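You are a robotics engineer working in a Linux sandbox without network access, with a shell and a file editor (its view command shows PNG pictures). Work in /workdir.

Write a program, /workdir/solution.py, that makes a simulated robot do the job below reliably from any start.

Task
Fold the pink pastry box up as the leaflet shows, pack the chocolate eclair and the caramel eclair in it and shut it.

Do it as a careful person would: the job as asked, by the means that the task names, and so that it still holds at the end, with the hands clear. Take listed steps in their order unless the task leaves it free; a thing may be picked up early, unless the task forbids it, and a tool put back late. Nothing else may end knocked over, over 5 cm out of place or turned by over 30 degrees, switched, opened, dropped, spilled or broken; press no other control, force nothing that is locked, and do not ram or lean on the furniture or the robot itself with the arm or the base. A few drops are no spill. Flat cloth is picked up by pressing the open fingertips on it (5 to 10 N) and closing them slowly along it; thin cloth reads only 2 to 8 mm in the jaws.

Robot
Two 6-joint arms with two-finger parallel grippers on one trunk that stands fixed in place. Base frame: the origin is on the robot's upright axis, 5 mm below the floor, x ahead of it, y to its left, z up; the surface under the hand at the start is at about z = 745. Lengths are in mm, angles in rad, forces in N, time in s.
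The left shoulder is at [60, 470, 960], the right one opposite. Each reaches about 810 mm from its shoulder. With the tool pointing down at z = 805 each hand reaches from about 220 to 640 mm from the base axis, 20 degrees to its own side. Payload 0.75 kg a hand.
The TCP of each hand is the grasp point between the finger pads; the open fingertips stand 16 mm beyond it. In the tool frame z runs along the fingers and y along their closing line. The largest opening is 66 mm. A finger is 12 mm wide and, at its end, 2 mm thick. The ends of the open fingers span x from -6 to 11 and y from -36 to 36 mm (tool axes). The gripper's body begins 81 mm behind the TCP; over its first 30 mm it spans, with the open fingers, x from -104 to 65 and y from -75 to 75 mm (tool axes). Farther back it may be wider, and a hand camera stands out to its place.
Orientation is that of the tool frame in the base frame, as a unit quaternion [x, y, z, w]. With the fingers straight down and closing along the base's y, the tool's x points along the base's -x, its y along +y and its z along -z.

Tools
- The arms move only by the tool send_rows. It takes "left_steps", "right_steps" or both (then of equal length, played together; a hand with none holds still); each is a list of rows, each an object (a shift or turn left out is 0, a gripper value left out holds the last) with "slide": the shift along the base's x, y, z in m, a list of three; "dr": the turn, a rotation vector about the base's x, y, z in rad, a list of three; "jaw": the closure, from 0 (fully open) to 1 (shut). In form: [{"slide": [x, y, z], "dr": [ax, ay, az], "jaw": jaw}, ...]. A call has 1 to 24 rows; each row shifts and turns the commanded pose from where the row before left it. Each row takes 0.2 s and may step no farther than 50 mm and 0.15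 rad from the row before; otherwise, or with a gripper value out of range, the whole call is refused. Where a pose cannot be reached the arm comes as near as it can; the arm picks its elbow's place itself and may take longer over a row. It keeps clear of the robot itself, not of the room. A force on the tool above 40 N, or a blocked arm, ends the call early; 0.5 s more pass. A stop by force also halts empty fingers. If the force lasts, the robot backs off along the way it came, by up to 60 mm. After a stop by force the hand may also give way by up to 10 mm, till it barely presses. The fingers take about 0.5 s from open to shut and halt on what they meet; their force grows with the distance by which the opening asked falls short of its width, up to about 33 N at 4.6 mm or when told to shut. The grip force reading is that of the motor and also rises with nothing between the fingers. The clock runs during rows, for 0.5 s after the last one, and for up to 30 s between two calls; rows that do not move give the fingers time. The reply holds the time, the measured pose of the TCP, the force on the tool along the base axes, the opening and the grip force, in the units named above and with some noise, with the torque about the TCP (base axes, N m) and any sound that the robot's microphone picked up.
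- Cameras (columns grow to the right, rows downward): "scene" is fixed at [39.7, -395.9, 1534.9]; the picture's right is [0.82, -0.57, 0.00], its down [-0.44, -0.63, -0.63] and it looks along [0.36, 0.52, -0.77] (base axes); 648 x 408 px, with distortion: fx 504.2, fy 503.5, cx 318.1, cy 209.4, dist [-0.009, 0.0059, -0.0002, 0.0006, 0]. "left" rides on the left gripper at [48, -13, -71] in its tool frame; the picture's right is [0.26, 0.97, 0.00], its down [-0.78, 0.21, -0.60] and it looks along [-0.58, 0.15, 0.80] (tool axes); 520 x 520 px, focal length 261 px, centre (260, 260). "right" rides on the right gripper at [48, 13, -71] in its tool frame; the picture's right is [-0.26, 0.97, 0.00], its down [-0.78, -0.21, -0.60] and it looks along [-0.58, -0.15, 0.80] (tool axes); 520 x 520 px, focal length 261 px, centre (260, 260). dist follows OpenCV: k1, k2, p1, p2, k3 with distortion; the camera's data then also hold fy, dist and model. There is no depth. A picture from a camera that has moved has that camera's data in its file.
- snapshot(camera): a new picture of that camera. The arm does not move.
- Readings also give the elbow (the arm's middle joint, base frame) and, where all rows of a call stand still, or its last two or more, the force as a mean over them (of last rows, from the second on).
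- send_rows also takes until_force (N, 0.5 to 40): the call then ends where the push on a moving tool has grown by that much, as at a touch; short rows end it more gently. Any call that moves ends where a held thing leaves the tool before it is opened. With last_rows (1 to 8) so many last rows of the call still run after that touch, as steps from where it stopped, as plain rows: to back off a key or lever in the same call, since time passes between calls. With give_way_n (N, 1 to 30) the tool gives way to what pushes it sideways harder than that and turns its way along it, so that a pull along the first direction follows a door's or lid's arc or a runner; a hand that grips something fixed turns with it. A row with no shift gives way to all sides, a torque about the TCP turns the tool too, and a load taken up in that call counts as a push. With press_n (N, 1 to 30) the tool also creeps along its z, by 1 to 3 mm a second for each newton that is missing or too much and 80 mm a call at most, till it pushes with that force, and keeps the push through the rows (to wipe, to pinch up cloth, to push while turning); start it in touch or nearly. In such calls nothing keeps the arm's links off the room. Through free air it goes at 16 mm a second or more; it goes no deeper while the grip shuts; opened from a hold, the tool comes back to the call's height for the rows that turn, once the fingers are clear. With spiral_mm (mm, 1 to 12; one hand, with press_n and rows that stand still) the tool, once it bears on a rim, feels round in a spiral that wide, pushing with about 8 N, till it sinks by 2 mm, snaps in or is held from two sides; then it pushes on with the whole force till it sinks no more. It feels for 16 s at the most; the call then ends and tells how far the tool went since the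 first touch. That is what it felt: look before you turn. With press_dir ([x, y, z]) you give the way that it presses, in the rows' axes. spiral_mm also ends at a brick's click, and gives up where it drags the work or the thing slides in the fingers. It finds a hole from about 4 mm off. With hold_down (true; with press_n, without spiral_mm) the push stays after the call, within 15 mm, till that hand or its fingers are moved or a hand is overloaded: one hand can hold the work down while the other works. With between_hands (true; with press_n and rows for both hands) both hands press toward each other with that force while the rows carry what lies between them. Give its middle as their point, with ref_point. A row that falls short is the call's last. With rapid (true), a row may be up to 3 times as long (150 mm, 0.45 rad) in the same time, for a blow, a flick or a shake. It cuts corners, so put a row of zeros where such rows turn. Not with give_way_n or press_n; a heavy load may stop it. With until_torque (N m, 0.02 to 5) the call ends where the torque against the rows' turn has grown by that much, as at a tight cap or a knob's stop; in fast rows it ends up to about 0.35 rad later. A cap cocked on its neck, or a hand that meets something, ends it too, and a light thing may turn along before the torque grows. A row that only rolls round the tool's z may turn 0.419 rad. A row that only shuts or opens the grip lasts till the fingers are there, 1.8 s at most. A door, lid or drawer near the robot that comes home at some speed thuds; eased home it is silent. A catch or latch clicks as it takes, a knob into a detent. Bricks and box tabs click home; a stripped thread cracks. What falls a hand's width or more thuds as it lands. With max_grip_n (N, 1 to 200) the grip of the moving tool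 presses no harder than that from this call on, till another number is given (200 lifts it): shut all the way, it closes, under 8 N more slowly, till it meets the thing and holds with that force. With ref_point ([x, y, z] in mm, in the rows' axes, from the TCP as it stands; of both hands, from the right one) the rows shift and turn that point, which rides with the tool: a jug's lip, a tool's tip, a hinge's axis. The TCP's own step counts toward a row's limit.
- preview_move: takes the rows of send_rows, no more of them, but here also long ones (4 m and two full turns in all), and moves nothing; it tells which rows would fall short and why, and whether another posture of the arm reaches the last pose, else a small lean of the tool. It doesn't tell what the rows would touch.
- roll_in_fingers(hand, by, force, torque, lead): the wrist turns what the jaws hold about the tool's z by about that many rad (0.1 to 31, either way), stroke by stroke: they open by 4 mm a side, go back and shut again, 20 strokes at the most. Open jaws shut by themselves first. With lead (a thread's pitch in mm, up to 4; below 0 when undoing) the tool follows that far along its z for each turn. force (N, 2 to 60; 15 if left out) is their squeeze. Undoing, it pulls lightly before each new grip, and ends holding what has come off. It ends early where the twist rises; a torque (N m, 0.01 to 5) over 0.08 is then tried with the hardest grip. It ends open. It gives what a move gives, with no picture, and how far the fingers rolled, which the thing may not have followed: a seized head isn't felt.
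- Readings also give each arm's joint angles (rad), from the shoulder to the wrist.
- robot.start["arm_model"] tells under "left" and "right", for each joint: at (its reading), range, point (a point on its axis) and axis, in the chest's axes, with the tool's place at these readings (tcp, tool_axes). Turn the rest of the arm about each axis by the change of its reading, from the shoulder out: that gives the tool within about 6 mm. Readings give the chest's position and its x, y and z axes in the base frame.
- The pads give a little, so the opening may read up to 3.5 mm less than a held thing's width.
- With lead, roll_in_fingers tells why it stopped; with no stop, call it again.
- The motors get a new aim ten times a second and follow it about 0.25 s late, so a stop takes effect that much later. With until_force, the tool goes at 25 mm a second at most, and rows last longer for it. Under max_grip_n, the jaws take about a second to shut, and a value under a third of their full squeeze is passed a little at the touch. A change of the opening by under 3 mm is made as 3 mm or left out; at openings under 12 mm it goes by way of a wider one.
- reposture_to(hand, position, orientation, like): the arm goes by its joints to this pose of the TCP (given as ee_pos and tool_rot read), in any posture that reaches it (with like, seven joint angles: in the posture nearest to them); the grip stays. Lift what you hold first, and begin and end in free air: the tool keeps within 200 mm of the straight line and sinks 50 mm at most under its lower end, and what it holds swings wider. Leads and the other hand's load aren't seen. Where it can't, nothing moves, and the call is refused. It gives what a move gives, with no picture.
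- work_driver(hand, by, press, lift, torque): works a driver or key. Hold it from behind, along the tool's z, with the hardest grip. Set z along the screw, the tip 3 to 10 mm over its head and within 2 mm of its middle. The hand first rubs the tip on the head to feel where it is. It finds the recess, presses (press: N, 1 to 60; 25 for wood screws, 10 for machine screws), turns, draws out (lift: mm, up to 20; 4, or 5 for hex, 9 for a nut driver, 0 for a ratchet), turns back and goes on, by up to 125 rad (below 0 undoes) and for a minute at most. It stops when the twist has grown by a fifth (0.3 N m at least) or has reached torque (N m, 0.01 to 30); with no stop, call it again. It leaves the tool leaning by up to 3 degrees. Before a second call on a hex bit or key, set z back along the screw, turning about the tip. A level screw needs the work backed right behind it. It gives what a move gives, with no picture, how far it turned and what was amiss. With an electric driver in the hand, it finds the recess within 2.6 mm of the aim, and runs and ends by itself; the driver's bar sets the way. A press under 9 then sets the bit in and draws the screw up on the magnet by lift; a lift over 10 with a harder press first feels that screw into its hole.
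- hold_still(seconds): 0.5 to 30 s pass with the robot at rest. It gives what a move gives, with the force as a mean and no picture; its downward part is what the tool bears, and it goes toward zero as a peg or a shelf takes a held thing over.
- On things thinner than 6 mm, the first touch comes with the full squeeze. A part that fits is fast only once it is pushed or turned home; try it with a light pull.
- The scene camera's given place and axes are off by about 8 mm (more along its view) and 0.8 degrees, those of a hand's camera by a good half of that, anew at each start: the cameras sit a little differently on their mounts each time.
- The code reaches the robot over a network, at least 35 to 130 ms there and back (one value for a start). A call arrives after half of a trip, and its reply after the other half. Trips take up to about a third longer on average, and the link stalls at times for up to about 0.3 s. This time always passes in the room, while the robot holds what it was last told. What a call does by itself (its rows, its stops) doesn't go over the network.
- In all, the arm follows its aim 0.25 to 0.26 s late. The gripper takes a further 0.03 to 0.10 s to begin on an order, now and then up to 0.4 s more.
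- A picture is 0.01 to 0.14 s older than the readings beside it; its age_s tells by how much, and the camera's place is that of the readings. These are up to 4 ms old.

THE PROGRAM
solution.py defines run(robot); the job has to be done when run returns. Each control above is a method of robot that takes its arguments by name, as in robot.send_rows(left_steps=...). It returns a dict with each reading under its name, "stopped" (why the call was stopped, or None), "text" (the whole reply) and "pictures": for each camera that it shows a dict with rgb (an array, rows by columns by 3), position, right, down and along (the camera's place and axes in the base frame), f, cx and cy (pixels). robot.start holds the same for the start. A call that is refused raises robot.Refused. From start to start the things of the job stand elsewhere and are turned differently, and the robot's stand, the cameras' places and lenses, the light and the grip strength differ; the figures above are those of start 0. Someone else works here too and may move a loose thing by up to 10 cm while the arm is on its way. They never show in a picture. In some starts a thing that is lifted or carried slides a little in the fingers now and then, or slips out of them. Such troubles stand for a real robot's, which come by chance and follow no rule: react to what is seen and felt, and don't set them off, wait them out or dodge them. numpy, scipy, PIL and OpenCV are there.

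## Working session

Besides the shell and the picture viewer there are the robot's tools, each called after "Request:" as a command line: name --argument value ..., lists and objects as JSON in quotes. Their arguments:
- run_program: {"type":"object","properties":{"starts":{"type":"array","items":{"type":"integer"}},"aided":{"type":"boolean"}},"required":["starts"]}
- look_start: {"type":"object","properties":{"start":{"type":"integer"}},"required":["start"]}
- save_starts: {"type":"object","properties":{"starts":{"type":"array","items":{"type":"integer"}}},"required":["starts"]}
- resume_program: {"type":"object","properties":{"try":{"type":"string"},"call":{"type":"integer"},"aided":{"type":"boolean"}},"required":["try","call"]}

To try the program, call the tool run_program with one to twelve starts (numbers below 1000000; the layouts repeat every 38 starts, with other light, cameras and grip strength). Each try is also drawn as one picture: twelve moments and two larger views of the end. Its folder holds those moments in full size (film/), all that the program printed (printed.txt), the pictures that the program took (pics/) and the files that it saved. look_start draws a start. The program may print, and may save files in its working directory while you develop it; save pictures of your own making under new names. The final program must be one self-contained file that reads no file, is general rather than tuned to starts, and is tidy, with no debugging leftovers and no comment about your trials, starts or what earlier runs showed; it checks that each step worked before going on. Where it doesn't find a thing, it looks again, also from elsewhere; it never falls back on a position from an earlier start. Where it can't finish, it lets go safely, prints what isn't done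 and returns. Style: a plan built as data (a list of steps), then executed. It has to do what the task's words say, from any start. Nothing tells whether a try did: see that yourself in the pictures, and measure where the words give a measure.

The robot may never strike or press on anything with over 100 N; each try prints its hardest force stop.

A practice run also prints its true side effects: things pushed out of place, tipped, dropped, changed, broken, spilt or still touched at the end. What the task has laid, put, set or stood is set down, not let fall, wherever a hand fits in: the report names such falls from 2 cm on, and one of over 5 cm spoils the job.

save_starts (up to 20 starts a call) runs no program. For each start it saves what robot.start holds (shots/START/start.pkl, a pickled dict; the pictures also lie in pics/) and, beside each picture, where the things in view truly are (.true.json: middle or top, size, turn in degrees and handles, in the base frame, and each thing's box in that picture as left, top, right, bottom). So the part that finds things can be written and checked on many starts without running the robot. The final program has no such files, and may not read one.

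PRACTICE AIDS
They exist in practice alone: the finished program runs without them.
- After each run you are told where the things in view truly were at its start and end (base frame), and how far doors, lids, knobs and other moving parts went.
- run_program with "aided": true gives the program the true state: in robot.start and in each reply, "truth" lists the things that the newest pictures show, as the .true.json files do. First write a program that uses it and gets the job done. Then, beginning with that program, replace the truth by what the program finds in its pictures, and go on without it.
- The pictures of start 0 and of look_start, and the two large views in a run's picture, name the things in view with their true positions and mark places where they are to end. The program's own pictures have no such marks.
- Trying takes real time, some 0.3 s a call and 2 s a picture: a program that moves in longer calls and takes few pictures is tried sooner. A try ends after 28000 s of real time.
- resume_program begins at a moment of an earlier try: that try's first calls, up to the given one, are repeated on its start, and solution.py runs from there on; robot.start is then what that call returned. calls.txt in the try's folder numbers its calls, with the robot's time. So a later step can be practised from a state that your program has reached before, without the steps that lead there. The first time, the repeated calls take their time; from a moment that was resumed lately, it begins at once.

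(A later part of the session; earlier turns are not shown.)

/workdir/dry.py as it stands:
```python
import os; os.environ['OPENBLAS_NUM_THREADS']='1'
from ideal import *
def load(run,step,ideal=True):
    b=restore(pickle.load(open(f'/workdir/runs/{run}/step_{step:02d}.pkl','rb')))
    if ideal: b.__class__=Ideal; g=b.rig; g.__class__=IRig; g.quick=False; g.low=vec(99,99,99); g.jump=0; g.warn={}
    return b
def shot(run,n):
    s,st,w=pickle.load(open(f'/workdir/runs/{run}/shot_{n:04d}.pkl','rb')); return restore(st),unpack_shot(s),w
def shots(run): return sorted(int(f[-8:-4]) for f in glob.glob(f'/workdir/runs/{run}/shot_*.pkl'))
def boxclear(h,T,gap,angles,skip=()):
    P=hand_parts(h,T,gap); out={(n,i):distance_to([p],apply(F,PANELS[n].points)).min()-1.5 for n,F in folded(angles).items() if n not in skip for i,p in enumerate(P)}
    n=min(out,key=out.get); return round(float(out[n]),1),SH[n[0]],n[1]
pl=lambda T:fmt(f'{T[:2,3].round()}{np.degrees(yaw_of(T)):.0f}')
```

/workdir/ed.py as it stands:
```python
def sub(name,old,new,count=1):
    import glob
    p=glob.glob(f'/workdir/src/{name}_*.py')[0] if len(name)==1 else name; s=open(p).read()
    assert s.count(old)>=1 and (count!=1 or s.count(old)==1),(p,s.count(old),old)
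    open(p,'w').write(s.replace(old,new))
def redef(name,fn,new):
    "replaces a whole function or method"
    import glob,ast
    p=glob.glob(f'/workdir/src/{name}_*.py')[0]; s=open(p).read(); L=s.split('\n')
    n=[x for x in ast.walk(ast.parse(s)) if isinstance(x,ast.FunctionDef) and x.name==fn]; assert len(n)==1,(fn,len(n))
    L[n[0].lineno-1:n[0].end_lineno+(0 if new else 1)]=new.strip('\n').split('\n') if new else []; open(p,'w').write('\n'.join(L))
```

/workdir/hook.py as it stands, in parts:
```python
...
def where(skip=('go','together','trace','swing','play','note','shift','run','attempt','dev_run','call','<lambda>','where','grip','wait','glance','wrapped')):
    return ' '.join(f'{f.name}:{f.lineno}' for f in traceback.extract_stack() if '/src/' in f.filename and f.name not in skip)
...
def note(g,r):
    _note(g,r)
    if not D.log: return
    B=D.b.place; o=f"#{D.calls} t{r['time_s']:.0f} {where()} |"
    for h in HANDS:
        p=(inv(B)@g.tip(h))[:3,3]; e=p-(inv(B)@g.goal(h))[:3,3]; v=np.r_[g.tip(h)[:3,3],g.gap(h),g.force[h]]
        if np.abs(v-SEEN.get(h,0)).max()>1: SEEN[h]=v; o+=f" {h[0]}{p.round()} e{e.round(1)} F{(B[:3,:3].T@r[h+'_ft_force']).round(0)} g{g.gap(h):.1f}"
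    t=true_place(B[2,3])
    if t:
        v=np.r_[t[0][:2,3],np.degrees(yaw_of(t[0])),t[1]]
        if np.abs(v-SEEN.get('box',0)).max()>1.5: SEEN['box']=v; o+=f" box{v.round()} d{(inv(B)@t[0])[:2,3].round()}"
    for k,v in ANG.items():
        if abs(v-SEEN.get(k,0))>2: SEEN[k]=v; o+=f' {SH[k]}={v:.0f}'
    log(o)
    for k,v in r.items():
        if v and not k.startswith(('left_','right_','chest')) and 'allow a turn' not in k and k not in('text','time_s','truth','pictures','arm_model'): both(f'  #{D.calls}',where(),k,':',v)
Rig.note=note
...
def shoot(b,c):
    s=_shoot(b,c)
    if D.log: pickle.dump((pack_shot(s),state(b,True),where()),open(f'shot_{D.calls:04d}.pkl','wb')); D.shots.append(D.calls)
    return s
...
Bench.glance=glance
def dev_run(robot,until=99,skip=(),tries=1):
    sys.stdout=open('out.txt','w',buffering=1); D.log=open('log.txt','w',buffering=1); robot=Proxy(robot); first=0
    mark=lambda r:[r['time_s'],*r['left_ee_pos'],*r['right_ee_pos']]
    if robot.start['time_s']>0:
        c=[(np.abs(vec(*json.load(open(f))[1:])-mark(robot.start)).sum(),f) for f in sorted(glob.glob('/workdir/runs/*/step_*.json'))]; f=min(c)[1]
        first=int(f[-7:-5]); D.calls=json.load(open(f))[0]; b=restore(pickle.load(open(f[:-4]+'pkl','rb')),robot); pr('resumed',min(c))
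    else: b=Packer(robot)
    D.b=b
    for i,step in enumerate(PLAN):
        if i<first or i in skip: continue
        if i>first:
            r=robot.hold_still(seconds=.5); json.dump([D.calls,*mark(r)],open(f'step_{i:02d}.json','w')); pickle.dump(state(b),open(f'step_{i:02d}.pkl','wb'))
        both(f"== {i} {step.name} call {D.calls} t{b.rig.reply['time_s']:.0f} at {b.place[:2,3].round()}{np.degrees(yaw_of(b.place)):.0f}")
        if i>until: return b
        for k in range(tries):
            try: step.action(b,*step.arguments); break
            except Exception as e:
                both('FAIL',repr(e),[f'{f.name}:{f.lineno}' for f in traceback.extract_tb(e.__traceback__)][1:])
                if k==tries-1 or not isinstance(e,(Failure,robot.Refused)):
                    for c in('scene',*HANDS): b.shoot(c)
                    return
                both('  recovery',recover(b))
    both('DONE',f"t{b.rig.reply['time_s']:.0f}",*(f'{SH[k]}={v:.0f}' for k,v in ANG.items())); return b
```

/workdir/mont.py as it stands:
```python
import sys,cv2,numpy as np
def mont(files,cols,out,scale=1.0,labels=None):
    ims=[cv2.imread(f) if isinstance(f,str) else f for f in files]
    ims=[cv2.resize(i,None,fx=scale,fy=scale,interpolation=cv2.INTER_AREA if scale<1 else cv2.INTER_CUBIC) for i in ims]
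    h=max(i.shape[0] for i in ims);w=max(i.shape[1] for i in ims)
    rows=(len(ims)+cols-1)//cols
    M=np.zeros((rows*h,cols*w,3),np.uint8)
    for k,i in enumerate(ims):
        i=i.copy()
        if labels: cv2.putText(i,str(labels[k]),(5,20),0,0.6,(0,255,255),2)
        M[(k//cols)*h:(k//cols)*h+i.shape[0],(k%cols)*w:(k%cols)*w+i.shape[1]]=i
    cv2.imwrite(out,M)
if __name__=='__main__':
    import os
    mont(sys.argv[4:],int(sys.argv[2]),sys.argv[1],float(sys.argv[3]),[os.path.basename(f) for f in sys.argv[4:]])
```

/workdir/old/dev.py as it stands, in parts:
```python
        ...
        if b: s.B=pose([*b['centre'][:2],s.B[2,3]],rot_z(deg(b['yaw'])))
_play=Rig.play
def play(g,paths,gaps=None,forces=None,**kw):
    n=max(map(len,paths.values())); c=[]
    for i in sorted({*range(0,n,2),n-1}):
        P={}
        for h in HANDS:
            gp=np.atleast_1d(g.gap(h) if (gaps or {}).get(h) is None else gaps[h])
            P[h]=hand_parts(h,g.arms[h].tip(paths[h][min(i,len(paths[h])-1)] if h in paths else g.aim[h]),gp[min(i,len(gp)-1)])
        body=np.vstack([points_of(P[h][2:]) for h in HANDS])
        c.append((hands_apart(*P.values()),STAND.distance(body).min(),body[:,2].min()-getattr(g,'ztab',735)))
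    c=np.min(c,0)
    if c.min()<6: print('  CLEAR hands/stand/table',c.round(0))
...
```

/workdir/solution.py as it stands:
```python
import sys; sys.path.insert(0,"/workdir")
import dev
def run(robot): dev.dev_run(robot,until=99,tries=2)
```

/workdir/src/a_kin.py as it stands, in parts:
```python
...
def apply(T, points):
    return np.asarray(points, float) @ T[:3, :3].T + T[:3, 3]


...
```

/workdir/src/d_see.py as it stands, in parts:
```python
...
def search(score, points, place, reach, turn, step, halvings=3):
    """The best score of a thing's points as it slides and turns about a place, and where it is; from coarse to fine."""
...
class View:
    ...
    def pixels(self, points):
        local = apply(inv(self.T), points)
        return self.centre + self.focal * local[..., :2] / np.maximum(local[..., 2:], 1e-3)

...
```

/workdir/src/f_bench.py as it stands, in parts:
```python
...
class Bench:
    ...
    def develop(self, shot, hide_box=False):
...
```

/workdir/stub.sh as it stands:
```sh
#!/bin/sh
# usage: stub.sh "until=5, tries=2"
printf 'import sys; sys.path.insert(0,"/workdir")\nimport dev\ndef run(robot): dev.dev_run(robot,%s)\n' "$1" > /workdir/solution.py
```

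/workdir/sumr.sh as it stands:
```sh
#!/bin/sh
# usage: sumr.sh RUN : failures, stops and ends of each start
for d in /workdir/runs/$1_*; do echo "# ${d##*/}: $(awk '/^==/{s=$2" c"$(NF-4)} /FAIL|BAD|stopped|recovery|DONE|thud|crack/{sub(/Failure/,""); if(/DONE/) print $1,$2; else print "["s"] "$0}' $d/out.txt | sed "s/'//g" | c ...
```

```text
truly, at the end (base frame, mm): pink pastry box middle [419.0, -34.0, 743.0], turned -87.0 degrees; caramel eclair middle [392.0, -42.0, 757.0], turned -89.0 degrees; pink pastry box tuck flap middle [376.0, -36.0, 853.0], turned to 75.4 degrees (shut 90.0, open 0.0); pink pastry box lid middle [432.0, -33.0, 832.0], turned to 46.2 degrees (shut 90.0, open 0.0); pink pastry box right lid wing middle [422.0, -102.0, 818.0], turned to 101.3 degrees (shut 90.0, open 0.0); pink pastry box front wall middle [367.0, -37.0, 771.0], turned to 90.4 degrees (shut 90.0, open 0.0); pink pastry box right wall top middle [423.0, -114.0, 799.0], turned to 84.8 degrees (shut 90.0, open 0.0); pink pastry box left lid wing middle [415.0, 33.0, 818.0], turned to 103.3 degrees (shut 90.0, open 0.0); pink pastry box right inner wall middle [423.0, -110.0, 772.0], turned to 94.4 degrees (shut 90.0, open 0.0); pink pastry box right outer wall middle [423.0, -117.0, 771.0], turned to 89.5 degrees (shut 90.0, open 0.0); pink pastry box left wall top middle [414.0, 46.0, 798.0], turned to 89.9 degrees (shut 90.0, open 0.0); pink pastry box back wall middle [470.0, -31.0, 771.0], turned to 91.0 degrees (shut 90.0, open 0.0); pink pastry box left inner wall middle [415.0, 42.0, 772.0], turned to 89.4 degrees (shut 90.0, open 0.0); pink pastry box left outer wall middle [414.0, 49.0, 771.0], turned to 89.5 degrees (shut 90.0, open 0.0); white eclair tray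 middle [514.0, -232.0, 746.0], turned 132.0 degrees; leaflet middle [647.0, 289.0, 875.0], turned -76.0 degrees
truly, parts that move: pink pastry box left back ear turns from 90 (shut) to 0 (open) degrees: 0 at the start, -47.1 to 142.7 on the way, 89.4 at the end; pink pastry box back wall turns from 90 (shut) to 0 (open) degrees: -0 at the start, -0 to 153.4 on the way, 91 at the end; pink pastry box left outer wall turns from 90 (shut) to 0 (open) degrees: -0 at the start, -0 to 90.5 on the way, 89.5 at the end; pink pastry box left wall top turns from 90 (shut) to 0 (open) degrees: -0 at the start, -0 to 96.1 on the way, 89.9 at the end; pink pastry box left lid wing turns from 90 (shut) to 0 (open) degrees: 0 at the start, -11.8 to 172 on the way, 103.3 at the end; pink pastry box lid turns from 90 (shut) to 0 (open) degrees: -0 at the start, -51.4 to 73.8 on the way, 46.2 at the end; pink pastry box right inner wall turns from 90 (shut) to 0 (open) degrees: -0 at the start, -0 to 108.6 on the way, 94.4 at the end; pink pastry box left inner wall turns from 90 (shut) to 0 (open) degrees: -0 at the start, -0 to 108.6 on the way, 89.4 at the end

start 75: the program ran to its end; ended at 936 s after 539 calls; force stops 0; side effects: eclair tray was pushed out of place; pastry box flap is still touched; picture: runs/061_start75/film.png
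truly, at the start (base frame, mm): pink pastry box middle [422.0, 175.0, 746.0], turned -86.0 degrees; chocolate eclair middle [550.0, -98.0, 761.0], turned 154.0 degrees; pink pastry box inside top [426.0, 175.0, 747.0], turned -86.0 degrees; caramel eclair middle [580.0, -29.0, 761.0], turned 158.0 degrees; pink pastry box left outer wall middle [414.0, 285.0, 746.0], turned to -0.0 degrees (shut 90.0, open 0.0); pink pastry box left front ear middle [337.0, 271.0, 746.0], turned to -0.0 degrees (shut 90.0, open 0.0); pink pastry box left wall top middle [412.0, 316.0, 746.0], turned to -0.0 degrees (shut 90.0, open 0.0); pink pastry box left inner wall middle [409.0, 346.0, 746.0], turned to -0.0 degrees (shut 90.0, open 0.0); pink pastry box front wall middle [344.0, 169.0, 746.0], turned to 0.0 degrees (shut 90.0, open 0.0); pink pastry box left back ear middle [492.0, 282.0, 746.0], turned to 0.0 degrees (shut 90.0, open 0.0); pink pastry box back wall middle [501.0, 181.0, 746.0], turned to -0.0 degrees (shut 90.0, open 0.0); pink pastry box left lid wing middle [572.0, 278.0, 746.0], turned to 0.0 degrees (shut 90.0, open 0.0); pink pastry box right front ear middle [353.0, 67.0, 746.0], turned to -0.0 degrees (shut 90.0, open 0.0); pink pastry box right outer wall middle [431.0, 64.0, 746.0], turned to -0.0 degrees (shut 90.0, open 0.0); pink pastry box lid middle [578.0, 186.0, 746.0], turned to -0.0 degrees (shut 90.0, open 0.0); small cake middle [439.0, -863.0, 779.0], turned -88.0 degrees
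truly, at the end (base frame, mm): pink pastry box middle [413.0, -34.0, 746.0], turned -89.0 degrees; chocolate eclair middle [438.0, -42.0, 760.0], turned -89.0 degrees; pink pastry box inside top [417.0, -34.0, 747.0], turned -89.0 degrees; caramel eclair middle [383.0, -42.0, 760.0], turned -92.0 degrees; pink pastry box tuck flap middle [373.0, -35.0, 854.0], turned to 82.7 degrees (shut 90.0, open 0.0); pink pastry box lid middle [428.0, -34.0, 835.0], turned to 45.2 degrees (shut 90.0, open 0.0); pink pastry box right lid wing middle [415.0, -103.0, 821.0], turned to 101.1 degrees (shut 90.0, open 0.0); pink pastry box front wall middle [362.0, -36.0, 773.0], turned to 89.8 degrees (shut 90.0, open 0.0); pink pastry box right wall top middle [415.0, -115.0, 801.0], turned to 83.3 degrees (shut 90.0, open 0.0); pink pastry box left lid wing middle [413.0, 33.0, 821.0], turned to 103.3 degrees (shut 90.0, open 0.0); pink pastry box right front ear middle [386.0, -115.0, 772.0], turned to 89.4 degrees (shut 90.0, open 0.0); pink pastry box right inner wall middle [415.0, -111.0, 775.0], turned to 95.9 degrees (shut 90.0, open 0.0); pink pastry box right outer wall middle [415.0, -118.0, 773.0], turned to 89.5 degrees (shut 90.0, open 0.0); pink pastry box left wall top middle [412.0, 46.0, 801.0], turned to 85.5 degrees (shut 90.0, open 0.0); pink pastry box back wall middle [464.0, -33.0, 773.0], turned to 91.2 degrees (shut 90.0, open 0.0); pink pastry box left outer wall middle [412.0, 49.0, 773.0], turned to 89.5 degrees (shut 90.0, open 0.0)
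truly, parts that move: pink pastry box left outer wall turns from 90 (shut) to 0 (open) degrees: -0 at the start, -0 to 90.5 on the way, 89.5 at the end; pink pastry box left front ear turns from 90 (shut) to 0 (open) degrees: -0 at the start, -0 to 153.7 on the way, 89.4 at the end; pink pastry box left wall top turns from 90 (shut) to 0 (open) degrees: -0 at the start, -0 to 92.1 on the way, 85.5 at the end; pink pastry box left inner wall turns from 90 (shut) to 0 (open) degrees: -0 at the start, -0 to 108.9 on the way, 93.8 at the end; pink pastry box front wall turns from 90 (shut) to 0 (open) degrees: 0 at the start, 0 to 90.7 on the way, 89.8 at the end; pink pastry box left back ear turns from 90 (shut) to 0 (open) degrees: 0 at the start, -43.4 to 143.7 on the way, 89.4 at the end; pink pastry box back wall turns from 90 (shut) to 0 (open) degrees: -0 at the start, -0 to 152.5 on the way, 91.2 at the end; pink pastry box left lid wing turns from 90 (shut) to 0 (open) degrees: 0 at the start, -11 to 172 on the way, 103.3 at the end
```

```bash
cd /workdir; ./sumr.sh 061 170
```

```text
# 061_start38: [16 c394] look#404 pack:90 look:170 0s BAD err[-2 1]1 rt=90/83 ri=90/96
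[20 c495] #509 swing_lid:305 stopped : stopped in row 2 (right hand): the held thing left the tool; the commanded pose is now the measured one
[20 c495] #509 swing_lid:305 stopped in row 2 (right hand) : the held thing left the tool; the commanded pose is now the measured one
[20 c495] FAIL (the lid crease stands at 45 degrees) [swing_lid:312, require:10]
[20 c495] recovery [None, None]
[20 c495] FAIL (the lid crease stands at 48 degrees) [swing_lid:312, require:10]
# 061_start39: [6 c124] FAIL (the left hand finds no clear way to [492 206 783]) [raise_back:76, grip_wing:57, reach:57, travel:60, travel:239]
[6 c124] recovery [None, None]
[6 c124] FAIL (the left hand finds no clear way to [492 206 783]) [raise_back:76, grip_wing:57, reach:57, travel:60, travel:239]
# 061_start40: [7 c261] #280 raise_front:121 stopped : stopped in row 5 (left hand): the force on the tool passed its limit at 40 N (the readings are from after the stop); the commanded
[7 c261] #280 raise_front:121 stopped in row 5 (left hand) : the force on the tool passed its limit at 40 N (the readings are from after the stop); the commanded pose is 
[7 c261] FAIL (stopped in row 5 (left hand): the force on the tool passed its limit at 40 N (the readings are from after the stop); the commanded pose is now the measured
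[7 c261] recovery [None, None]
[14 c412] FAIL (the right hand has no hold of the side wall (opening 2.0)) [fold_side:227, check_grip:83]
[14 c412] recovery [None, None]
[14 c412] FAIL (the right hand has no hold of the side wall (opening 2.0)) [fold_side:227, check_grip:83]
# 061_start41: [20 c481] FAIL (the lid crease stands at 46 degrees) [swing_lid:312, require:10]
[20 c481] recovery [None, None]
[20 c481] FAIL (the lid crease stands at 47 degrees) [swing_lid:312, require:10]
# 061_start53: [14 c296] FAIL (the right hand has no hold of the side wall (opening 2.1)) [fold_side:227, check_grip:83]
[14 c296] recovery [None, None]
[14 c296] FAIL (the right hand has no hold of the side wall (opening 2.1)) [fold_side:227, check_grip:83]
# 061_start57: [20 c494] FAIL (the lid crease stands at 47 degrees) [swing_lid:312, require:10]
[20 c494] recovery [None, None]
[20 c494] look#534 swing_lid:295 present_lid:272 look:176 1s BAD err[-20 9]-6 lid=-10/10 flap=82/65 rt=90/84 ri=90/95
[20 c494] look#538 swing_lid:295 present_lid:272 look:176 1s BAD err[-20 9]-6 lid=-10/10 flap=82/65 rt=90/84 ri=90/95
[20 c494] look#543 swing_lid:295 present_lid:272 look:176 1s BAD err[-20 9]-6 lid=-10/10 flap=82/65 rt=90/84 ri=90/95
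[20 c494] FAIL (the box does not look as it should) [swing_lid:295, present_lid:272, look:179]
# 061_start58: [6 c127] FAIL (the right hand finds no clear way to [320 -210 990]) [raise_back:104, look:175, stand_by:97, travel:60, travel:239]
[6 c127] recovery [(the right hand finds no clear way to [320 -210 990]), None]
[6 c127] FAIL (the right hand finds no clear way to [320 -210 990]) [raise_back:104, look:175, stand_by:97, travel:60, travel:239]
# 061_start66: [15 c367] look#388 pack:90 look:170 0s BAD err[4 5]1
[15 c367] look#392 pack:90 look:176 0s BAD err[4 5]1
[15 c367] look#396 pack:90 look:176 0s BAD err[4 5]1
[19 c492] FAIL (the right hand cannot reach [482 -32 958]) [fold_flap:285, twist:254, reach:57, travel:60, posture:194]
[19 c492] recovery [None, None]
[19 c492] FAIL (the left hand has no hold of the folded wing (opening 3.0)) [fold_flap:284, present_lid:268, hold_lid:132, check_grip:83]
# 061_start68: [20 c498] FAIL (the lid crease stands at 47 degrees) [swing_lid:312, require:10]
[20 c498] recovery [None, None]
[20 c498] look#556 swing_lid:311 look:170 1s BAD err[-9 -18]-2 lid=66/41 flap=100/67 lt=90/84 li=90/95 rt=90/82 ri=90/97
[20 c498] look#560 swing_lid:311 look:176 1s BAD err[-9 -18]-2 lid=66/41 flap=100/67 lt=90/84 li=90/95 rt=90/82 ri=90/97
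[20 c498] FAIL (the lid crease stands at 42 degrees) [swing_lid:312, require:10]
# 061_start70: [21 c497] FAIL (the lid crease stands at 97 degrees) [press_lid:322, require:10]
[21 c497] recovery [None, None]
DONE t1000
# 061_start71: [20 c505] FAIL (the lid crease stands at 46 degrees) [swing_lid:312, require:10]
[20 c505] recovery [None, None]
[20 c505] look#563 swing_lid:311 look:170 1s BAD err[-8 -19]-1 lid=66/46 flap=100/76 rt=90/85 ri=90/94
[20 c505] look#567 swing_lid:311 look:176 1s BAD err[-8 -19]-1 lid=66/46 flap=100/75 rt=90/85 ri=90/94
[20 c505] look#571 swing_lid:311 look:176 1s BAD err[-8 -19]-1 lid=66/46 flap=100/75 rt=90/85 ri=90/94
[20 c505] FAIL (the lid crease stands at 48 degrees) [swing_lid:312, require:10]
# 061_start75: [15 c343] look#364 pack:90 look:170 0s BAD err[-1 -5]1 lt=90/86 rt=90/83 ri=90/96
[20 c476] #490 swing_lid:305 stopped : stopped in row 2 (right hand): the held thing left the tool; the commanded pose is now the measured one
[20 c476] #490 swing_lid:305 stopped in row 2 (right hand) : the held thing left the tool; the commanded pose is now the measured one
[20 c476] FAIL (the lid crease stands at 44 degrees) [swing_lid:312, require:10]
[20 c476] recovery [None, None]
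[20 c476] FAIL (the lid crease stands at 47 degrees) [swing_lid:312, require:10]
```

```bash
cd /workdir && for s in 41 70; do echo "# $s"; sed -n '/== 20/,/FAIL/p' runs/061_start$s/log.txt | sed 's/ reach:57//; s/ travel:60 travel:[0-9]*//; s/swing_lid//' | cut -c1-190 | tail -n +3; done
```

```text
# 41
#483 t889 :298 | r[4 56 144] e[-0.7 1 1.2] F[5 -7 4] g54.1 flap=98
#484 t890 :299 | l[-48 46 113] e[-0.8 -1.3 -0.7] F[4 6 -4] g5.1 r[4 34 141] e[-1.1 2 0.6] F[-5 7 0] g54.2 lid=4
#485 t894 :301 let_go:150 | l[-109 28 113] e[1.3 1.2 1.5] F[3 5 -5] g65.9 box[378 1 -91 0] d[-3 -2] lw=104
#486 t896 :302 | l[-161 -21 150] e[-1.2 -0.6 0.1] F[3 6 -4] g65.9
look#489 :303 1s sh0.73 n204 moved[-0 4]-1 err[2 5]0
#490 t898 :305 | r[3 17 127] e[-2.2 -0.2 1.7] F[-4 7 0] g43.5 lid=15 flap=113
#491 t899 :305 | r[3 1 115] e[-2.1 -0 0.7] F[-4 6 0] g43.5 lid=29 flap=115
#492 t900 :305 | r[3 -13 101] e[-1.9 -0.3 1.6] F[-5 5 -0] g43.5 lid=44
#493 t902 :305 | r[2 -18 89] e[-2.9 0.6 1.5] F[-1 -0 5] g43.8 lid=54
#494 t903 :305 | r[3 -21 79] e[-2 1 0.4] F[-2 1 4] g43.8 box[381 0 -91 0] d[-1 -2] lid=62
#495 t904 :305 | r[2 -23 72] e[-3.1 1.8 4.4] F[2 1 10] g45.4 box[383 2 -91 0] d[-3 -0] lid=66 flap=111
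#496 t906 :309 | r[3 -27 118] e[-2 0.2 -0.1] F[-3 3 -4] g46.2 box[390 0 -90 0] d[-1 7] lid=44 flap=82
look#499 :311 look:170 1s sh0.66 n215 moved[1 11]1 err[2 4]0
FAIL Failure('the lid crease stands at 46 degrees') [':312', 'require:10']
# 70
#480 t893 :298 | r[8 57 144] e[3.4 1.1 1] F[4 -7 3] g53.8 flap=99
#481 t895 :299 | l[-47 46 112] e[-2.4 -0.3 -1.4] F[2 6 -4] g5.3 r[8 33 141] e[3 1 0.4] F[-4 8 0] g53.8 lid=4
#482 t898 :301 let_go:150 | l[-112 26 111] e[-2.1 -0.8 0.1] F[3 4 -4] g65.9 box[386 -2 -91 0] d[2 7] lw=104
#483 t900 :302 | l[-162 -20 149] e[-1.8 -0.4 -0.5] F[3 5 -4] g65.9
look#486 :303 0s sh0.81 n335 moved[1 3]-1 err[-1 -5]-0 rt=90/80 ri=90/99
#487 t902 :305 | l[-163 -26 148] e[-2.8 -1 -1.5] F[2 5 -4] g65.9 r[7 17 130] e[1.7 -0.6 4.9] F[-4 6 1] g43.5 lid=14 flap=109
#488 t904 :305 | r[6 -1 117] e[1.3 -1.6 3.3] F[-5 5 2] g43.5 lid=30
#489 t905 :305 | r[6 -15 101] e[0.9 -2.2 2.2] F[-4 5 0] g43.8 lid=45
#490 t906 :305 | r[6 -21 88] e[1.2 -2.3 0.9] F[-1 -0 6] g44.0 lid=56
#491 t907 :305 | r[6 -24 79] e[1.1 -1.4 0.2] F[-1 1 6] g43.8 box[390 -2 -91 0] d[0 9] lid=64
#492 t909 :305 | r[5 -24 73] e[0.1 0.3 4.7] F[0 -0 8] g45.1 box[392 -1 -91 0] d[-1 11] lid=69
#493 t910 :309 | r[8 -28 117] e[2.8 -0.4 -1.1] F[-4 4 -4] g45.9 lid=66 flap=103
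look#496 :311 look:170 0s sh0.76 n227 moved[-0 6]-0 err[-1 -5]-0 rt=90/80 ri=90/99
== 21 press the lid shut call 497 t910 at [387 -1]-91
#498 t916 press_lid:316 | r[2 -30 118] e[1.6 -0.5 -1.7] F[6 -5 0] g0.0
#499 t920 press_lid:317 | r[4 -33 57] e[3.6 -3.4 -3.5] F[3 -5 18] g0.0 box[392 -3 -91 0] d[2 5] lid=92 flap=88
#500 t923 press_lid:318 |
#501 t925 press_lid:319 | r[3 -31 108] e[3.3 -0.9 -2.1] F[1 -1 -5] g0.0
#502 t930 press_lid:321 look:175 stand_by:97 | l[-290 -73 251] e[-0.6 0.1 0.3] F[1 0 -5] g65.9
#503 t934 press_lid:321 look:176 peer:72 | r[12 -45 174] e[1.6 0.2 -0.8] F[-1 0 -3] g65.9
look#506 press_lid:321 look:176 1s sh0.74 n246 moved[1 2]0 err[-1 -4]0 lid=97/92 lw=95/103 rt=90/80 ri=90/99 rw=95/102
FAIL Failure('the lid crease stands at 97 degrees') ['press_lid:322', 'require:10']
```

```bash
cd /workdir && cat > lg.sh <<'E'
#!/bin/sh
# usage: lg.sh RUN_START STEP [END-PATTERN] : a step's log, shortened
sed -n "/== $2 /,/${3:-FAIL\\|^== $(($2+1)) }/p" /workdir/runs/$(echo $1 | sed 's/_/_start/')/log.txt | sed -E 's/ reach:[0-9]+//; s/ travel:[0-9]+ travel:[0-9]+/ >/; s/^(#[0-9]+) t[0-9]+ [a-z_]+/\1 /' | cut -c1-${W:-200}
E
chmod +x lg.sh; ./lg.sh 061_53 14; ./lg.sh 061_40 14 | sed -n 5,22p;  ./lg.sh 061_70 14 | sed -n 14,30p
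```

```text
== 14 fold and lock the right side call 296 t535 at [402 93]-89
#297 :217 steady:143 hold_front:99 > | l[-16 -50 76] e[-1.5 1.8 -1.2] F[2 0 2] g24.2
#298 :217 steady:143 hold_front:100 | l[-14 -50 35] e[0.8 1.3 3.2] F[-5 -6 9] g2.1 r[25 -51 34] e[0.5 4.3 1.7] F[4 -3 15] g2.1 lt=87 li=92
#299 :217 steady:143 hold_front:102 check_grip:81 |
#300 :217 steady:143 hold_front:103 |
#301 :217 steady:143 hold_front:104 | l[-14 -50 35] e[0.9 1.8 3.2] F[-7 -5 23] g2.1
#302 :217 steady:144 let_go:142 | r[26 -51 33] e[1.3 3.7 1] F[-3 4 -4] g24.4 rfe=74
#303 :217 steady:144 let_go:143 | r[27 -52 74] e[2.6 3.4 -3.4] F[-6 5 -5] g24.4 box[398 95 -89 0] d[-2 -4]
#304 :217 steady:146 look:176 peer:72 > | r[14 -44 173] e[1.7 1.2 -1.2] F[13 -6 -1] g65.8
look#307 fold_side:217 steady:146 look:176 0s sh0.88 n327 moved[1 2]-0 err[3 6]-0
#308 :218 raise_side:202 pry:23 > | r[174 -23 75] e[0.3 1.1 -2.3] F[-7 6 -2] g65.8
look#311 fold_side:218 raise_side:202 pry:24 look:170 0s sh0.83 n184 moved[-0 -0]0 err[3 6]-0
#312 :218 raise_side:202 pry:25 > | r[175 -23 27] e[1.4 1.5 -0] F[-2 1 2] g65.8
#313 :218 raise_side:202 pry:26 | r[174 -24 8] e[3.1 0.4 0.8] F[11 -8 12] g66.0
#314 :218 raise_side:202 pry:28 | r[165 -25 8] e[-0.8 -0.8 -0] F[14 -6 6] g66.0
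#315 :218 raise_side:202 pry:29 | r[165 -25 13] e[-0.5 -0.9 -2.9] F[9 -0 -5] g66.0 ro=3
#316 :218 raise_side:202 pry:32 | r[174 -24 10] e[-0.2 0.1 -2.3] F[-7 6 -3] g65.8 ro=1
#317 :218 raise_side:203 | r[176 -23 18] e[0.9 0.8 -2.5] F[-4 6 -3] g65.8
#318 :218 raise_side:204 | r[175 -22 15] e[2 2.2 1.2] F[8 -5 12] g65.8
#319 :218 raise_side:206 | r[167 -25 15] e[-0.7 -1.5 0.1] F[11 -6 5] g66.0
#320 :218 raise_side:207 | r[166 -24 22] e[-1 -0.4 -1] F[4 1 -3] g66.0 ro=3 rt=2
#321 :218 raise_side:209 | r[151 -24 67] e[2.2 -0 -1.9] F[7 -5 2] g58.5 lt=90 li=90 ri=12 ro=16 rt=14
#322 :218 raise_side:210 | r[59 -25 96] e[1.3 -2 -3.4] F[6 -5 3] g50.2 box[400 97 -88 0] d[-5 -4] ri=-1 ro=3 rt=43
#323 :219 | r[46 -23 83] e[3.1 -2.7 -7.9] F[6 -3 3] g39.8
#324 :220 | r[47 -17 72] e[2.7 -1.8 -5.3] F[10 -5 -0] g0.0
#325 :221 | r[76 -15 65] e[2.3 -1.7 -6.7] F[-10 6 -3] g59.8
#326 :222 | r[79 -14 21] e[5.6 0.9 -5.3] F[9 -4 1] g34.6
#327 :223 | r[79 -12 12] e[3.6 3.2 -2.3] F[2 -2 2] g23.7 rfe=76
#328 :225 | r[81 -13 13] e[2.2 1.6 -3.1] F[6 -3 0] g2.1 rfe=87
#329 :227 check_grip:81 |
FAIL Failure('the right hand has no hold of the side wall (opening 2.1)') ['fold_side:227', 'check_grip:83']
#414 fold_side:217 steady:143 hold_front:100 stops so far : 1, the hardest at 40 N
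#415 :217 steady:143 hold_front:102 check_grip:81 |
#415 fold_side:217 steady:143 hold_front:102 check_grip:81 stops so far : 1, the hardest at 40 N
#416 :217 steady:143 hold_front:103 |
#416 fold_side:217 steady:143 hold_front:103 stops so far : 1, the hardest at 40 N
#417 :217 steady:143 hold_front:104 | l[-13 -51 35] e[1.6 0.6 2.7] F[-5 -7 17] g2.2
#417 fold_side:217 steady:143 hold_front:104 stops so far : 1, the hardest at 40 N
#418 :217 steady:144 let_go:142 | r[26 -53 33] e[1.5 2.4 1.2] F[-5 5 -4] g23.8 rfe=73
#418 fold_side:217 steady:144 let_go:142 stops so far : 1, the hardest at 40 N
#419 :217 steady:144 let_go:143 | r[28 -55 75] e[3 0.5 -2.1] F[-5 3 -4] g23.8
#419 fold_side:217 steady:144 let_go:143 stops so far : 1, the hardest at 40 N
#420 :217 steady:146 look:176 peer:72 > | r[14 -44 175] e[2.1 -0.5 -0.5] F[10 -7 -2] g66.1
#420 fold_side:217 steady:146 look:176 peer:72 > stops so far : 1, the hardest at 40 N
look#423 fold_side:217 steady:146 look:176 0s sh0.92 n229 moved[0 1]-0 err[-4 3]1
#424 :218 raise_side:202 pry:23 > | r[175 -26 77] e[0.9 -1.7 0.6] F[-5 6 -2] g66.1
#424 fold_side:218 raise_side:202 pry:23 > stops so far : 1, the hardest at 40 N
look#427 fold_side:218 raise_side:202 pry:24 look:170 0s sh0.93 n206 moved[0 -1]0 err[-4 1]1
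#428 :218 raise_side:202 pry:25 > | r[176 -26 24] e[2.7 -1.5 -2.9] F[-1 -0 3] g66.1
#321 :218 raise_side:202 pry:26 | r[175 -26 7] e[4.2 -1.6 0.2] F[10 -10 8] g65.9
#322 :218 raise_side:202 pry:28 | r[165 -29 7] e[-0.6 -4.6 0.3] F[11 -7 4] g65.9
#323 :218 raise_side:202 pry:29 | r[164 -27 15] e[-0.7 -2.8 -0.5] F[5 2 -4] g65.9 ro=3
#324 :218 raise_side:202 pry:32 | r[176 -25 11] e[2.2 -1.4 -1.5] F[-6 7 -3] g65.9 ro=0
#325 :218 raise_side:203 | r[179 -24 19] e[3.5 -0.2 -2] F[-5 6 -4] g65.9
#326 :218 raise_side:204 | r[177 -25 15] e[4.2 -1.2 0.7] F[7 -6 8] g65.9
#327 :218 raise_side:206 | r[167 -29 15] e[-0.7 -4.8 0.9] F[9 -5 2] g65.9
#328 :218 raise_side:207 | r[166 -28 21] e[-0.6 -4.2 -1.8] F[7 -2 -4] g65.9 ro=3
#329 :218 raise_side:209 | l[-16 -51 36] e[-0.4 1.4 3.7] F[-4 -6 17] g2.4 r[151 -24 70] e[2.4 0.3 1.1] F[6 -4 3] g57.9 box[409 90 -87 0] d[-0 6] ri=11 rt=13 ro=19
#330 :218 raise_side:210 | r[62 -22 98] e[4.4 0.9 -2] F[9 -4 4] g49.8 ri=7 rbe=90 ro=90
#331 :219 | r[49 -20 88] e[5.7 0.4 -3.6] F[9 -4 4] g40.2 ri=11 rt=50
#332 :220 | r[48 -16 75] e[3.6 -1 -2.3] F[9 -5 1] g0.0 rt=59
#333 :221 | r[74 -15 71] e[0.5 -1.9 -1.2] F[-9 5 -0] g60.5 rt=67 ro=85
#334 :222 | r[77 -16 25] e[3.8 -1.2 -1.4] F[8 -6 2] g35.0 ri=77 rt=80 ro=88
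#335 :223 | r[75 -14 17] e[0.4 0.7 2.4] F[7 -5 4] g24.0 ri=79 rt=86
#336 :225 | r[80 -14 17] e[0.6 0.6 0.6] F[8 -3 0] g8.3 ri=109 rt=71
#337 :227 check_grip:81 |
```

```bash
cd /workdir && python - <<'E'
from ed import *
sub('hook.py','''def dev_run(robot,until=99,skip=(),tries=1):
''','''_play=Rig.play
def play(g,paths):
    if not any(s in where() for s in getattr(D,'slow',())): return _play(g,paths)
    n=max(map(len,paths.values()))
    for i in range(0,n,D.chunk):
        _play(g,{h:p[i:i+D.chunk] for h,p in paths.items()})
        for c in D.cams: D.b.shoot(c)
Rig.play=play
def dev_run(robot,until=99,skip=(),tries=1,slow=(),chunk=2,cams=(),pre=''):
    D.slow,D.chunk,D.cams=slow,chunk,cams
''')
sub('hook.py',"    D.b=b\n","    D.b=b; exec(pre)\n")
sub('hook.py',"k not in('text',","k not in('stops so far','text',")
sub('hook.py',"not k.startswith(('left_','right_','chest'))","not k.startswith(('left_','right_','chest','stopped in'))")
E
./stub.sh "until=14,slow=('raise_side:210',),cams=('right','scene')"; ./lg.sh 061_40 14 | sed -n 17,27p; echo; ./lg.sh 061_40 7 | tail -14
```

```text
#420 fold_side:217 steady:146 look:176 peer:72 > stops so far : 1, the hardest at 40 N
look#423 fold_side:217 steady:146 look:176 0s sh0.92 n229 moved[0 1]-0 err[-4 3]1
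#424 :218 raise_side:202 pry:23 > | r[175 -26 77] e[0.9 -1.7 0.6] F[-5 6 -2] g66.1
#424 fold_side:218 raise_side:202 pry:23 > stops so far : 1, the hardest at 40 N
look#427 fold_side:218 raise_side:202 pry:24 look:170 0s sh0.93 n206 moved[0 -1]0 err[-4 1]1
#428 :218 raise_side:202 pry:25 > | r[176 -26 24] e[2.7 -1.5 -2.9] F[-1 -0 3] g66.1
#428 fold_side:218 raise_side:202 pry:25 > stops so far : 1, the hardest at 40 N
#429 :218 raise_side:202 pry:26 | r[174 -25 7] e[3.5 -1.3 0.1] F[10 -6 12] g66.1
#429 fold_side:218 raise_side:202 pry:26 stops so far : 1, the hardest at 40 N
#430 :218 raise_side:202 pry:28 | r[165 -28 7] e[-1.3 -4.1 0.4] F[14 -7 4] g66.1
#430 fold_side:218 raise_side:202 pry:28 stops so far : 1, the hardest at 40 N

#269 :119 pry_up:40 pry:25 > | l[-104 -69 26] e[-0.8 3.2 -1.1] F[2 1 3] g66.1
#270 :119 pry_up:40 pry:26 | l[-102 -72 7] e[-1.8 0.2 0.4] F[-15 -11 22] g66.1
#271 :119 pry_up:40 pry:28 | l[-96 -71 7] e[-0.7 1 0.2] F[-12 -4 9] g66.1 r[29 -19 3] e[-1.6 -4.1 -1] F[5 1 16] g0.0
#272 :119 pry_up:40 pry:29 | l[-96 -71 12] e[-1.2 0.5 -3.3] F[-8 1 -5] g66.1 lfe=6
#273 :119 pry_up:40 pry:31 | l[-80 -73 38] e[0.2 -0.5 -3.6] F[-3 -0 -3] g66.1 lfe=48
#274 :119 pry_up:40 pry:32 | l[-102 -70 27] e[0.9 1.5 -1.7] F[4 4 -4] g66.1 r[30 -20 3] e[-1.3 -4.5 -0.8] F[-5 -2 17] g0.0 lfe=21
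#275 :119 pry_up:42 | l[-115 -72 84] e[-1.8 0.1 -4.7] F[-1 -1 -5] g66.1
look#278 raise_front:119 pry_up:43 look:170 0s sh0.90 n278 moved[-0 -1]0 err[-4 1]1
#279 :120 > | l[-127 -87 36] e[1.9 1.1 0] F[0 3 2] g40.0
#280 :121 | l[-98 -87 18] e[-17.9 1 -3] F[2 1 -0] g39.8
#280 raise_front:121 stopped : stopped in row 5 (left hand): the force on the tool passed its limit at 40 N (the readings are from after the stop); the commanded pose is now the measured one
#280 raise_front:121 stops so far : 1, the hardest at 40 N
#280 raise_front:121 stopped in row 5 (left hand) : the force on the tool passed its limit at 40 N (the readings are from after the stop); the commanded pose is now the measured one
FAIL Failure('stopped in row 5 (left hand): the force on the tool passed its limit at 40 N (the readings are from after the stop); the commanded pose is now the measured one') ['raise_front:121', 'go:
```

Request:
resume_program --try "061_start53" --call 296 --aided true

```text
start 53: the program ran to its end; ended at 588 s after 53 calls; force stops 0; side effects: eclair tray was pushed out of place; pastry box front is still touched; pastry box right front ear is still touched; pastry box left roll is still touched; picture: runs/062_start53/film.png
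truly, at the start (base frame, mm): pink pastry box middle [333.0, 149.0, 734.0], turned -66.0 degrees; chocolate eclair middle [581.0, -70.0, 749.0], turned 6.0 degrees; pink pastry box inside top [336.0, 151.0, 735.0], turned -66.0 degrees; caramel eclair middle [591.0, -145.0, 749.0], turned 10.0 degrees; pink pastry box left lid wing middle [439.0, 297.0, 734.0], turned to 0.0 degrees (shut 90.0, open 0.0); pink pastry box left back ear middle [362.0, 274.0, 734.0], turned to 0.0 degrees (shut 90.0, open 0.0); pink pastry box lid middle [475.0, 213.0, 734.0], turned to -0.0 degrees (shut 90.0, open 0.0); pink pastry box back wall middle [405.0, 181.0, 734.0], turned to -0.0 degrees (shut 90.0, open 0.0); pink pastry box tuck flap middle [543.0, 243.0, 734.0], turned to -0.0 degrees (shut 90.0, open 0.0); pink pastry box left outer wall middle [287.0, 250.0, 734.0], turned to -0.0 degrees (shut 90.0, open 0.0); pink pastry box left wall top middle [275.0, 279.0, 734.0], turned to -0.0 degrees (shut 90.0, open 0.0); pink pastry box right lid wing middle [513.0, 129.0, 734.0], turned to 0.0 degrees (shut 90.0, open 0.0); pink pastry box left inner wall middle [263.0, 306.0, 734.0], turned to -0.0 degrees (shut 90.0, open 0.0); pink pastry box right back ear middle [445.0, 87.0, 734.0], turned to 0.0 degrees (shut 90.0, open 0.0); leaflet middle [707.0, 269.0, 865.0], turned -65.0 degrees; pink pastry box left front ear middle [220.0, 211.0, 734.0], turned to -0.0 degrees (shut 90.0, open 0.0)
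truly, at the end (base frame, mm): pink pastry box middle [400.0, 97.0, 734.0], turned -88.0 degrees; chocolate eclair middle [512.0, -170.0, 749.0], turned 6.0 degrees; pink pastry box inside top [404.0, 97.0, 735.0], turned -88.0 degrees; caramel eclair middle [523.0, -245.0, 749.0], turned 10.0 degrees; pink pastry box right front ear middle [373.0, 15.0, 761.0], turned to 87.1 degrees (shut 90.0, open 0.0); pink pastry box front wall middle [347.0, 95.0, 761.0], turned to 88.0 degrees (shut 90.0, open 0.0); pink pastry box right outer wall middle [404.0, -14.0, 737.0], turned to 6.6 degrees (shut 90.0, open 0.0); pink pastry box right back ear middle [434.0, 12.0, 760.0], turned to 74.7 degrees (shut 90.0, open 0.0); pink pastry box right wall top middle [405.0, -43.0, 743.0], turned to 44.0 degrees (shut 90.0, open 0.0); pink pastry box left inner wall middle [397.0, 173.0, 762.0], turned to 89.2 degrees (shut 90.0, open 0.0); pink pastry box left wall top middle [397.0, 177.0, 789.0], turned to 90.0 degrees (shut 90.0, open 0.0); pink pastry box right inner wall middle [406.0, -62.0, 766.0], turned to -0.4 degrees (shut 90.0, open 0.0); pink pastry box back wall middle [452.0, 99.0, 761.0], turned to 88.3 degrees (shut 90.0, open 0.0); pink pastry box right lid wing middle [476.0, 8.0, 835.0], turned to 1.3 degrees (shut 90.0, open 0.0); pink pastry box lid middle [472.0, 100.0, 835.0], turned to -21.1 degrees (shut 90.0, open 0.0); pink pastry box left lid wing middle [468.0, 191.0, 836.0], turned to 2.7 degrees (shut 90.0, open 0.0)
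truly, parts that move: pink pastry box left lid wing turns from 90 (shut) to 0 (open) degrees: 0 at the start, -11.9 to 42.4 on the way, 2.7 at the end; pink pastry box left back ear turns from 90 (shut) to 0 (open) degrees: 0 at the start, -36.8 to 141.3 on the way, 89.4 at the end; pink pastry box lid turns from 90 (shut) to 0 (open) degrees: -0 at the start, -49.9 to 6.7 on the way, -21.1 at the end; pink pastry box back wall turns from 90 (shut) to 0 (open) degrees: -0 at the start, -0 to 150.7 on the way, 88.3 at the end; pink pastry box tuck flap turns from 90 (shut) to 0 (open) degrees: -0 at the start, -0 to 0.3 on the way, 0.2 at the end; pink pastry box left outer wall turns from 90 (shut) to 0 (open) degrees: -0 at the start, -0 to 90.5 on the way, 89.4 at the end; pink pastry box left wall top turns from 90 (shut) to 0 (open) degrees: -0 at the start, -0 to 90 on the way, 90 at the end; pink pastry box right lid wing turns from 90 (shut) to 0 (open) degrees: 0 at the start, 0 to 1.8 on the way, 1.3 at the end
```

```bash
cd /workdir && sed -i 's/| cut -c1/| grep -v "stops so far" | cut -c1/' lg.sh; ./lg.sh 062_53 14 | grep -E ':2(09|10) '; cat > film.py <<'E'
# usage: film.py RUN_START pattern camera [every] [cols] [scale]: montage of shots, scene ones cropped round the box
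from dry import *
from mont import mont
run=sys.argv[1].replace('_','_start'); ims=[];L=[]
for n in shots(run):
    s,st,w=pickle.load(open(f'/workdir/runs/{run}/shot_{n:04d}.pkl','rb'))
    if re.search(sys.argv[2],f'{n} {w}') and s[0] in sys.argv[3]:
        b,sh,w=shot(run,n); im=sh[1]['rgb'][...,::-1]
        if s[0]=='scene':
            v=b.develop(sh); c=v.pixels(apply(b.place,(0,0,50))); r=230*v.focal[0]/np.linalg.norm(v.T[:3,3]-b.place[:3,3]); k=260/r
            im=cv2.warpAffine(np.ascontiguousarray(im),np.array([[k,0,260-k*c[0]],[0,k,260-k*c[1]]]),(520,520),flags=cv2.INTER_CUBIC)
        ims.append(im); L.append(n)
a=sys.argv[4:]+['1','4','.7'][len(sys.argv)-4:]; mont(ims[::int(a[0])],int(a[1]),'v/a.png',float(a[2]),L[::int(a[0])])
E
python film.py 062_53 raise_side:210 right
```

```text
#321 :218 raise_side:209 | r[150 -23 67] e[2.1 0.9 -1.5] F[6 -5 2] g58.0 ro=17 rt=14 li=89 lt=90 ri=12
#322 :218 raise_side:210 | r[135 -17 68] e[2.7 -1 -2.7] F[9 -6 4] g50.7 ro=20 rt=34
#325 :218 raise_side:210 | r[121 -17 79] e[2.6 0.5 -4.6] F[-2 6 -4] g50.7 box[400 97 -88 0] d[-5 -4] rfe=76 ro=24
#328 :218 raise_side:210 | r[104 -19 91] e[1.1 -0 -2.1] F[-3 6 -3] g50.4 rt=75
#331 :218 raise_side:210 | r[88 -22 94] e[2.3 -0.6 -4.5] F[5 -3 0] g50.7 rt=90
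#334 :218 raise_side:210 | r[69 -24 96] e[1.2 -1.8 -3.7] F[5 -4 3] g50.4 ro=7 rt=44 ri=-0
#337 :218 raise_side:210 | r[59 -24 96] e[1.3 -1.9 -3.9] F[7 -5 3] g50.4
```

View /workdir/v/a.png

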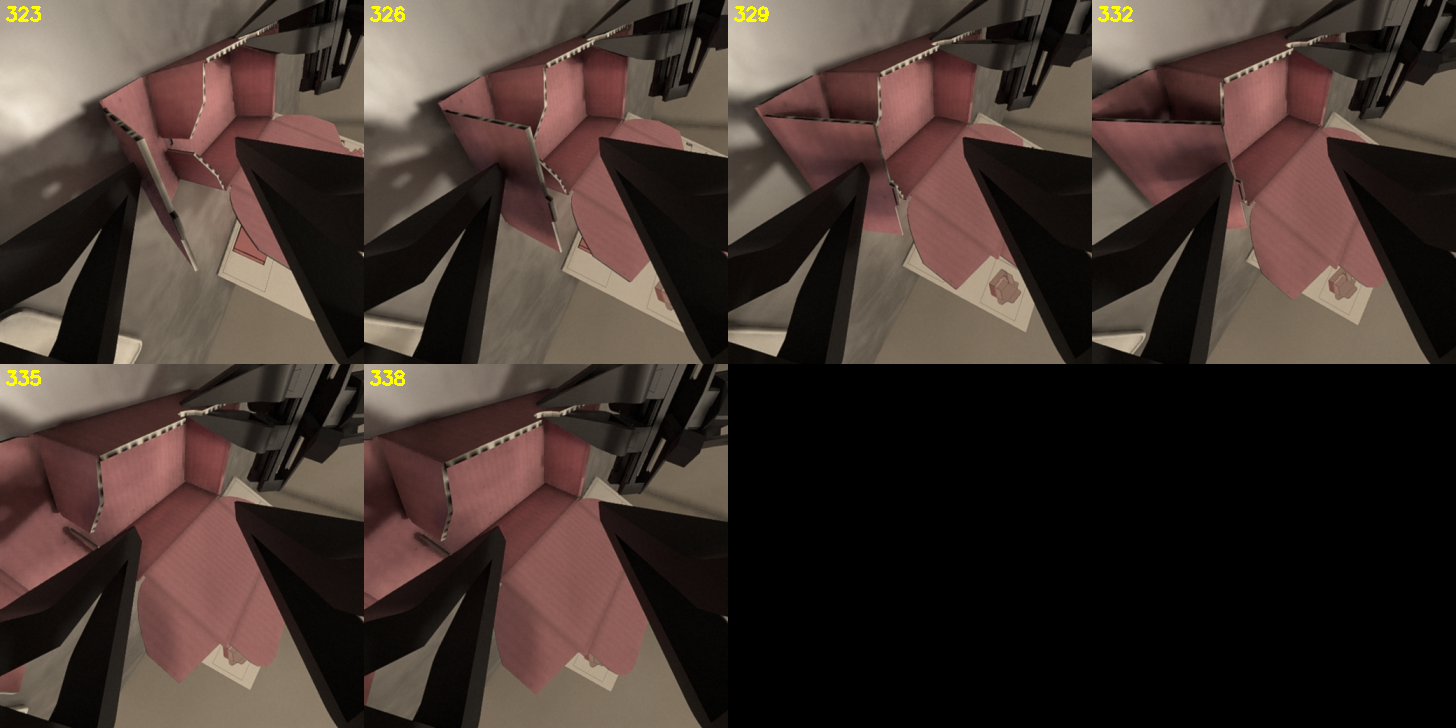

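```bash
cd /workdir && for s in 53 40 70 41 75; do echo "# $s"; grep -E '^==|^#.*(rfe|rbe|lfe|lbe)=' runs/061_start$s/log.txt | sed -n '/== 8 /,/== 15/p' | awk '/^==/{printf "| %s: ",$2; next} {for(i=1;i<=NF;i++) if($i~/^(rfe|rbe|lfe|lbe|F|B)=/) printf "%s ",$i; printf "; "}'; echo; done; ./lg.sh 061_53 8
```

```text
# 53
| 8: B=71 rbe=132 lfe=10 F=86 ; rbe=75 ; | 9: rfe=149 ; rfe=85 ; | 10: rfe=80 ; lfe=15 ; lfe=156 ; lfe=89 ; | 11: lbe=141 B=65 ; lbe=80 ; | 12: rfe=78 ; | 13: lbe=90 B=83 ; | 14: rfe=74 ; rfe=76 ; rfe=87 ; rfe=89 ; 
# 40
| 8: B=76 rbe=134 lfe=10 ; rbe=76 ; | 9: rfe=152 ; rfe=87 ; | 10: rfe=81 ; lfe=15 ; lfe=153 ; lfe=88 ; | 11: B=69 lbe=141 ; lbe=81 ; | 12: B=93 rfe=78 ; | 13: B=85 lbe=90 lfe=90 ; | 14: rfe=73 ; rfe=76 ; rfe=88 ; 
# 70
| 8: rbe=125 B=72 lfe=10 F=85 ; rbe=71 ; | 9: rfe=157 ; rfe=90 ; | 10: lfe=15 ; lfe=149 ; lfe=151 ; lfe=86 ; | 11: lbe=141 B=65 ; lbe=81 ; | 12: | 13: rfe=88 ; lbe=90 B=83 lfe=90 ; | 14: rbe=90 ; | 15: 
# 41
| 8: lfe=8 ; B=71 rbe=131 lfe=11 ; rbe=75 ; | 9: rfe=155 ; rfe=89 ; | 10: F=88 rfe=81 ; lfe=15 ; lfe=152 ; lfe=87 ; | 11: B=66 lbe=142 ; lbe=81 ; | 12: | 13: B=84 lbe=90 lfe=90 ; | 14: rfe=77 ; rbe=90 rfe=90 ; | 15: 
# 75
| 8: lfe=10 F=86 B=72 rbe=131 ; rbe=74 ; | 9: rfe=152 ; rfe=87 ; | 10: rfe=82 ; lfe=15 ; lfe=152 ; lfe=88 ; | 11: lbe=143 B=65 ; lbe=82 ; | 12: | 13: rfe=80 ; lfe=90 lbe=90 B=85 ; | 14: rfe=78 ; rfe=90 rbe=90 ; | 15: 
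== 8 fold in the right back ear call 195 t351 at [397 91]-91
#196 :160 > | r[133 133 112] e[0.4 0.1 -1.5] F[-1 -1 0] g0.0
#197 :160 > | r[139 88 66] e[1 -0.4 -0.7] F[-2 1 1] g0.0
#198 :161 | r[56 35 35] e[2.7 1.6 -1.3] F[5 -3 4] g0.0 box[393 96 -89 0] d[-5 -4] B=71 rbe=132 lfe=10 F=86
#199 :162 |
#200 :163 | r[104 28 33] e[1.4 -0.4 -3.9] F[-5 5 -5] g0.0 rbe=75
#201 :164 draw_back:74 | r[129 20 56] e[0.4 -0.4 -2.9] F[-5 4 -5] g0.0
#202 :166 look:176 peer:72 > | r[43 -6 181] e[1.5 0.8 -1.2] F[10 -5 -2] g0.0
#203 :166 look:176 peer:72 > | r[16 -44 173] e[1.3 0.7 -1.4] F[8 -3 -1] g65.8
look#206 fold_ear:166 look:176 0s sh0.90 n400 moved[-2 1]2 err[3 6]-0
== 9 fold in the right front ear call 207 t378 at [398 93]-89
```

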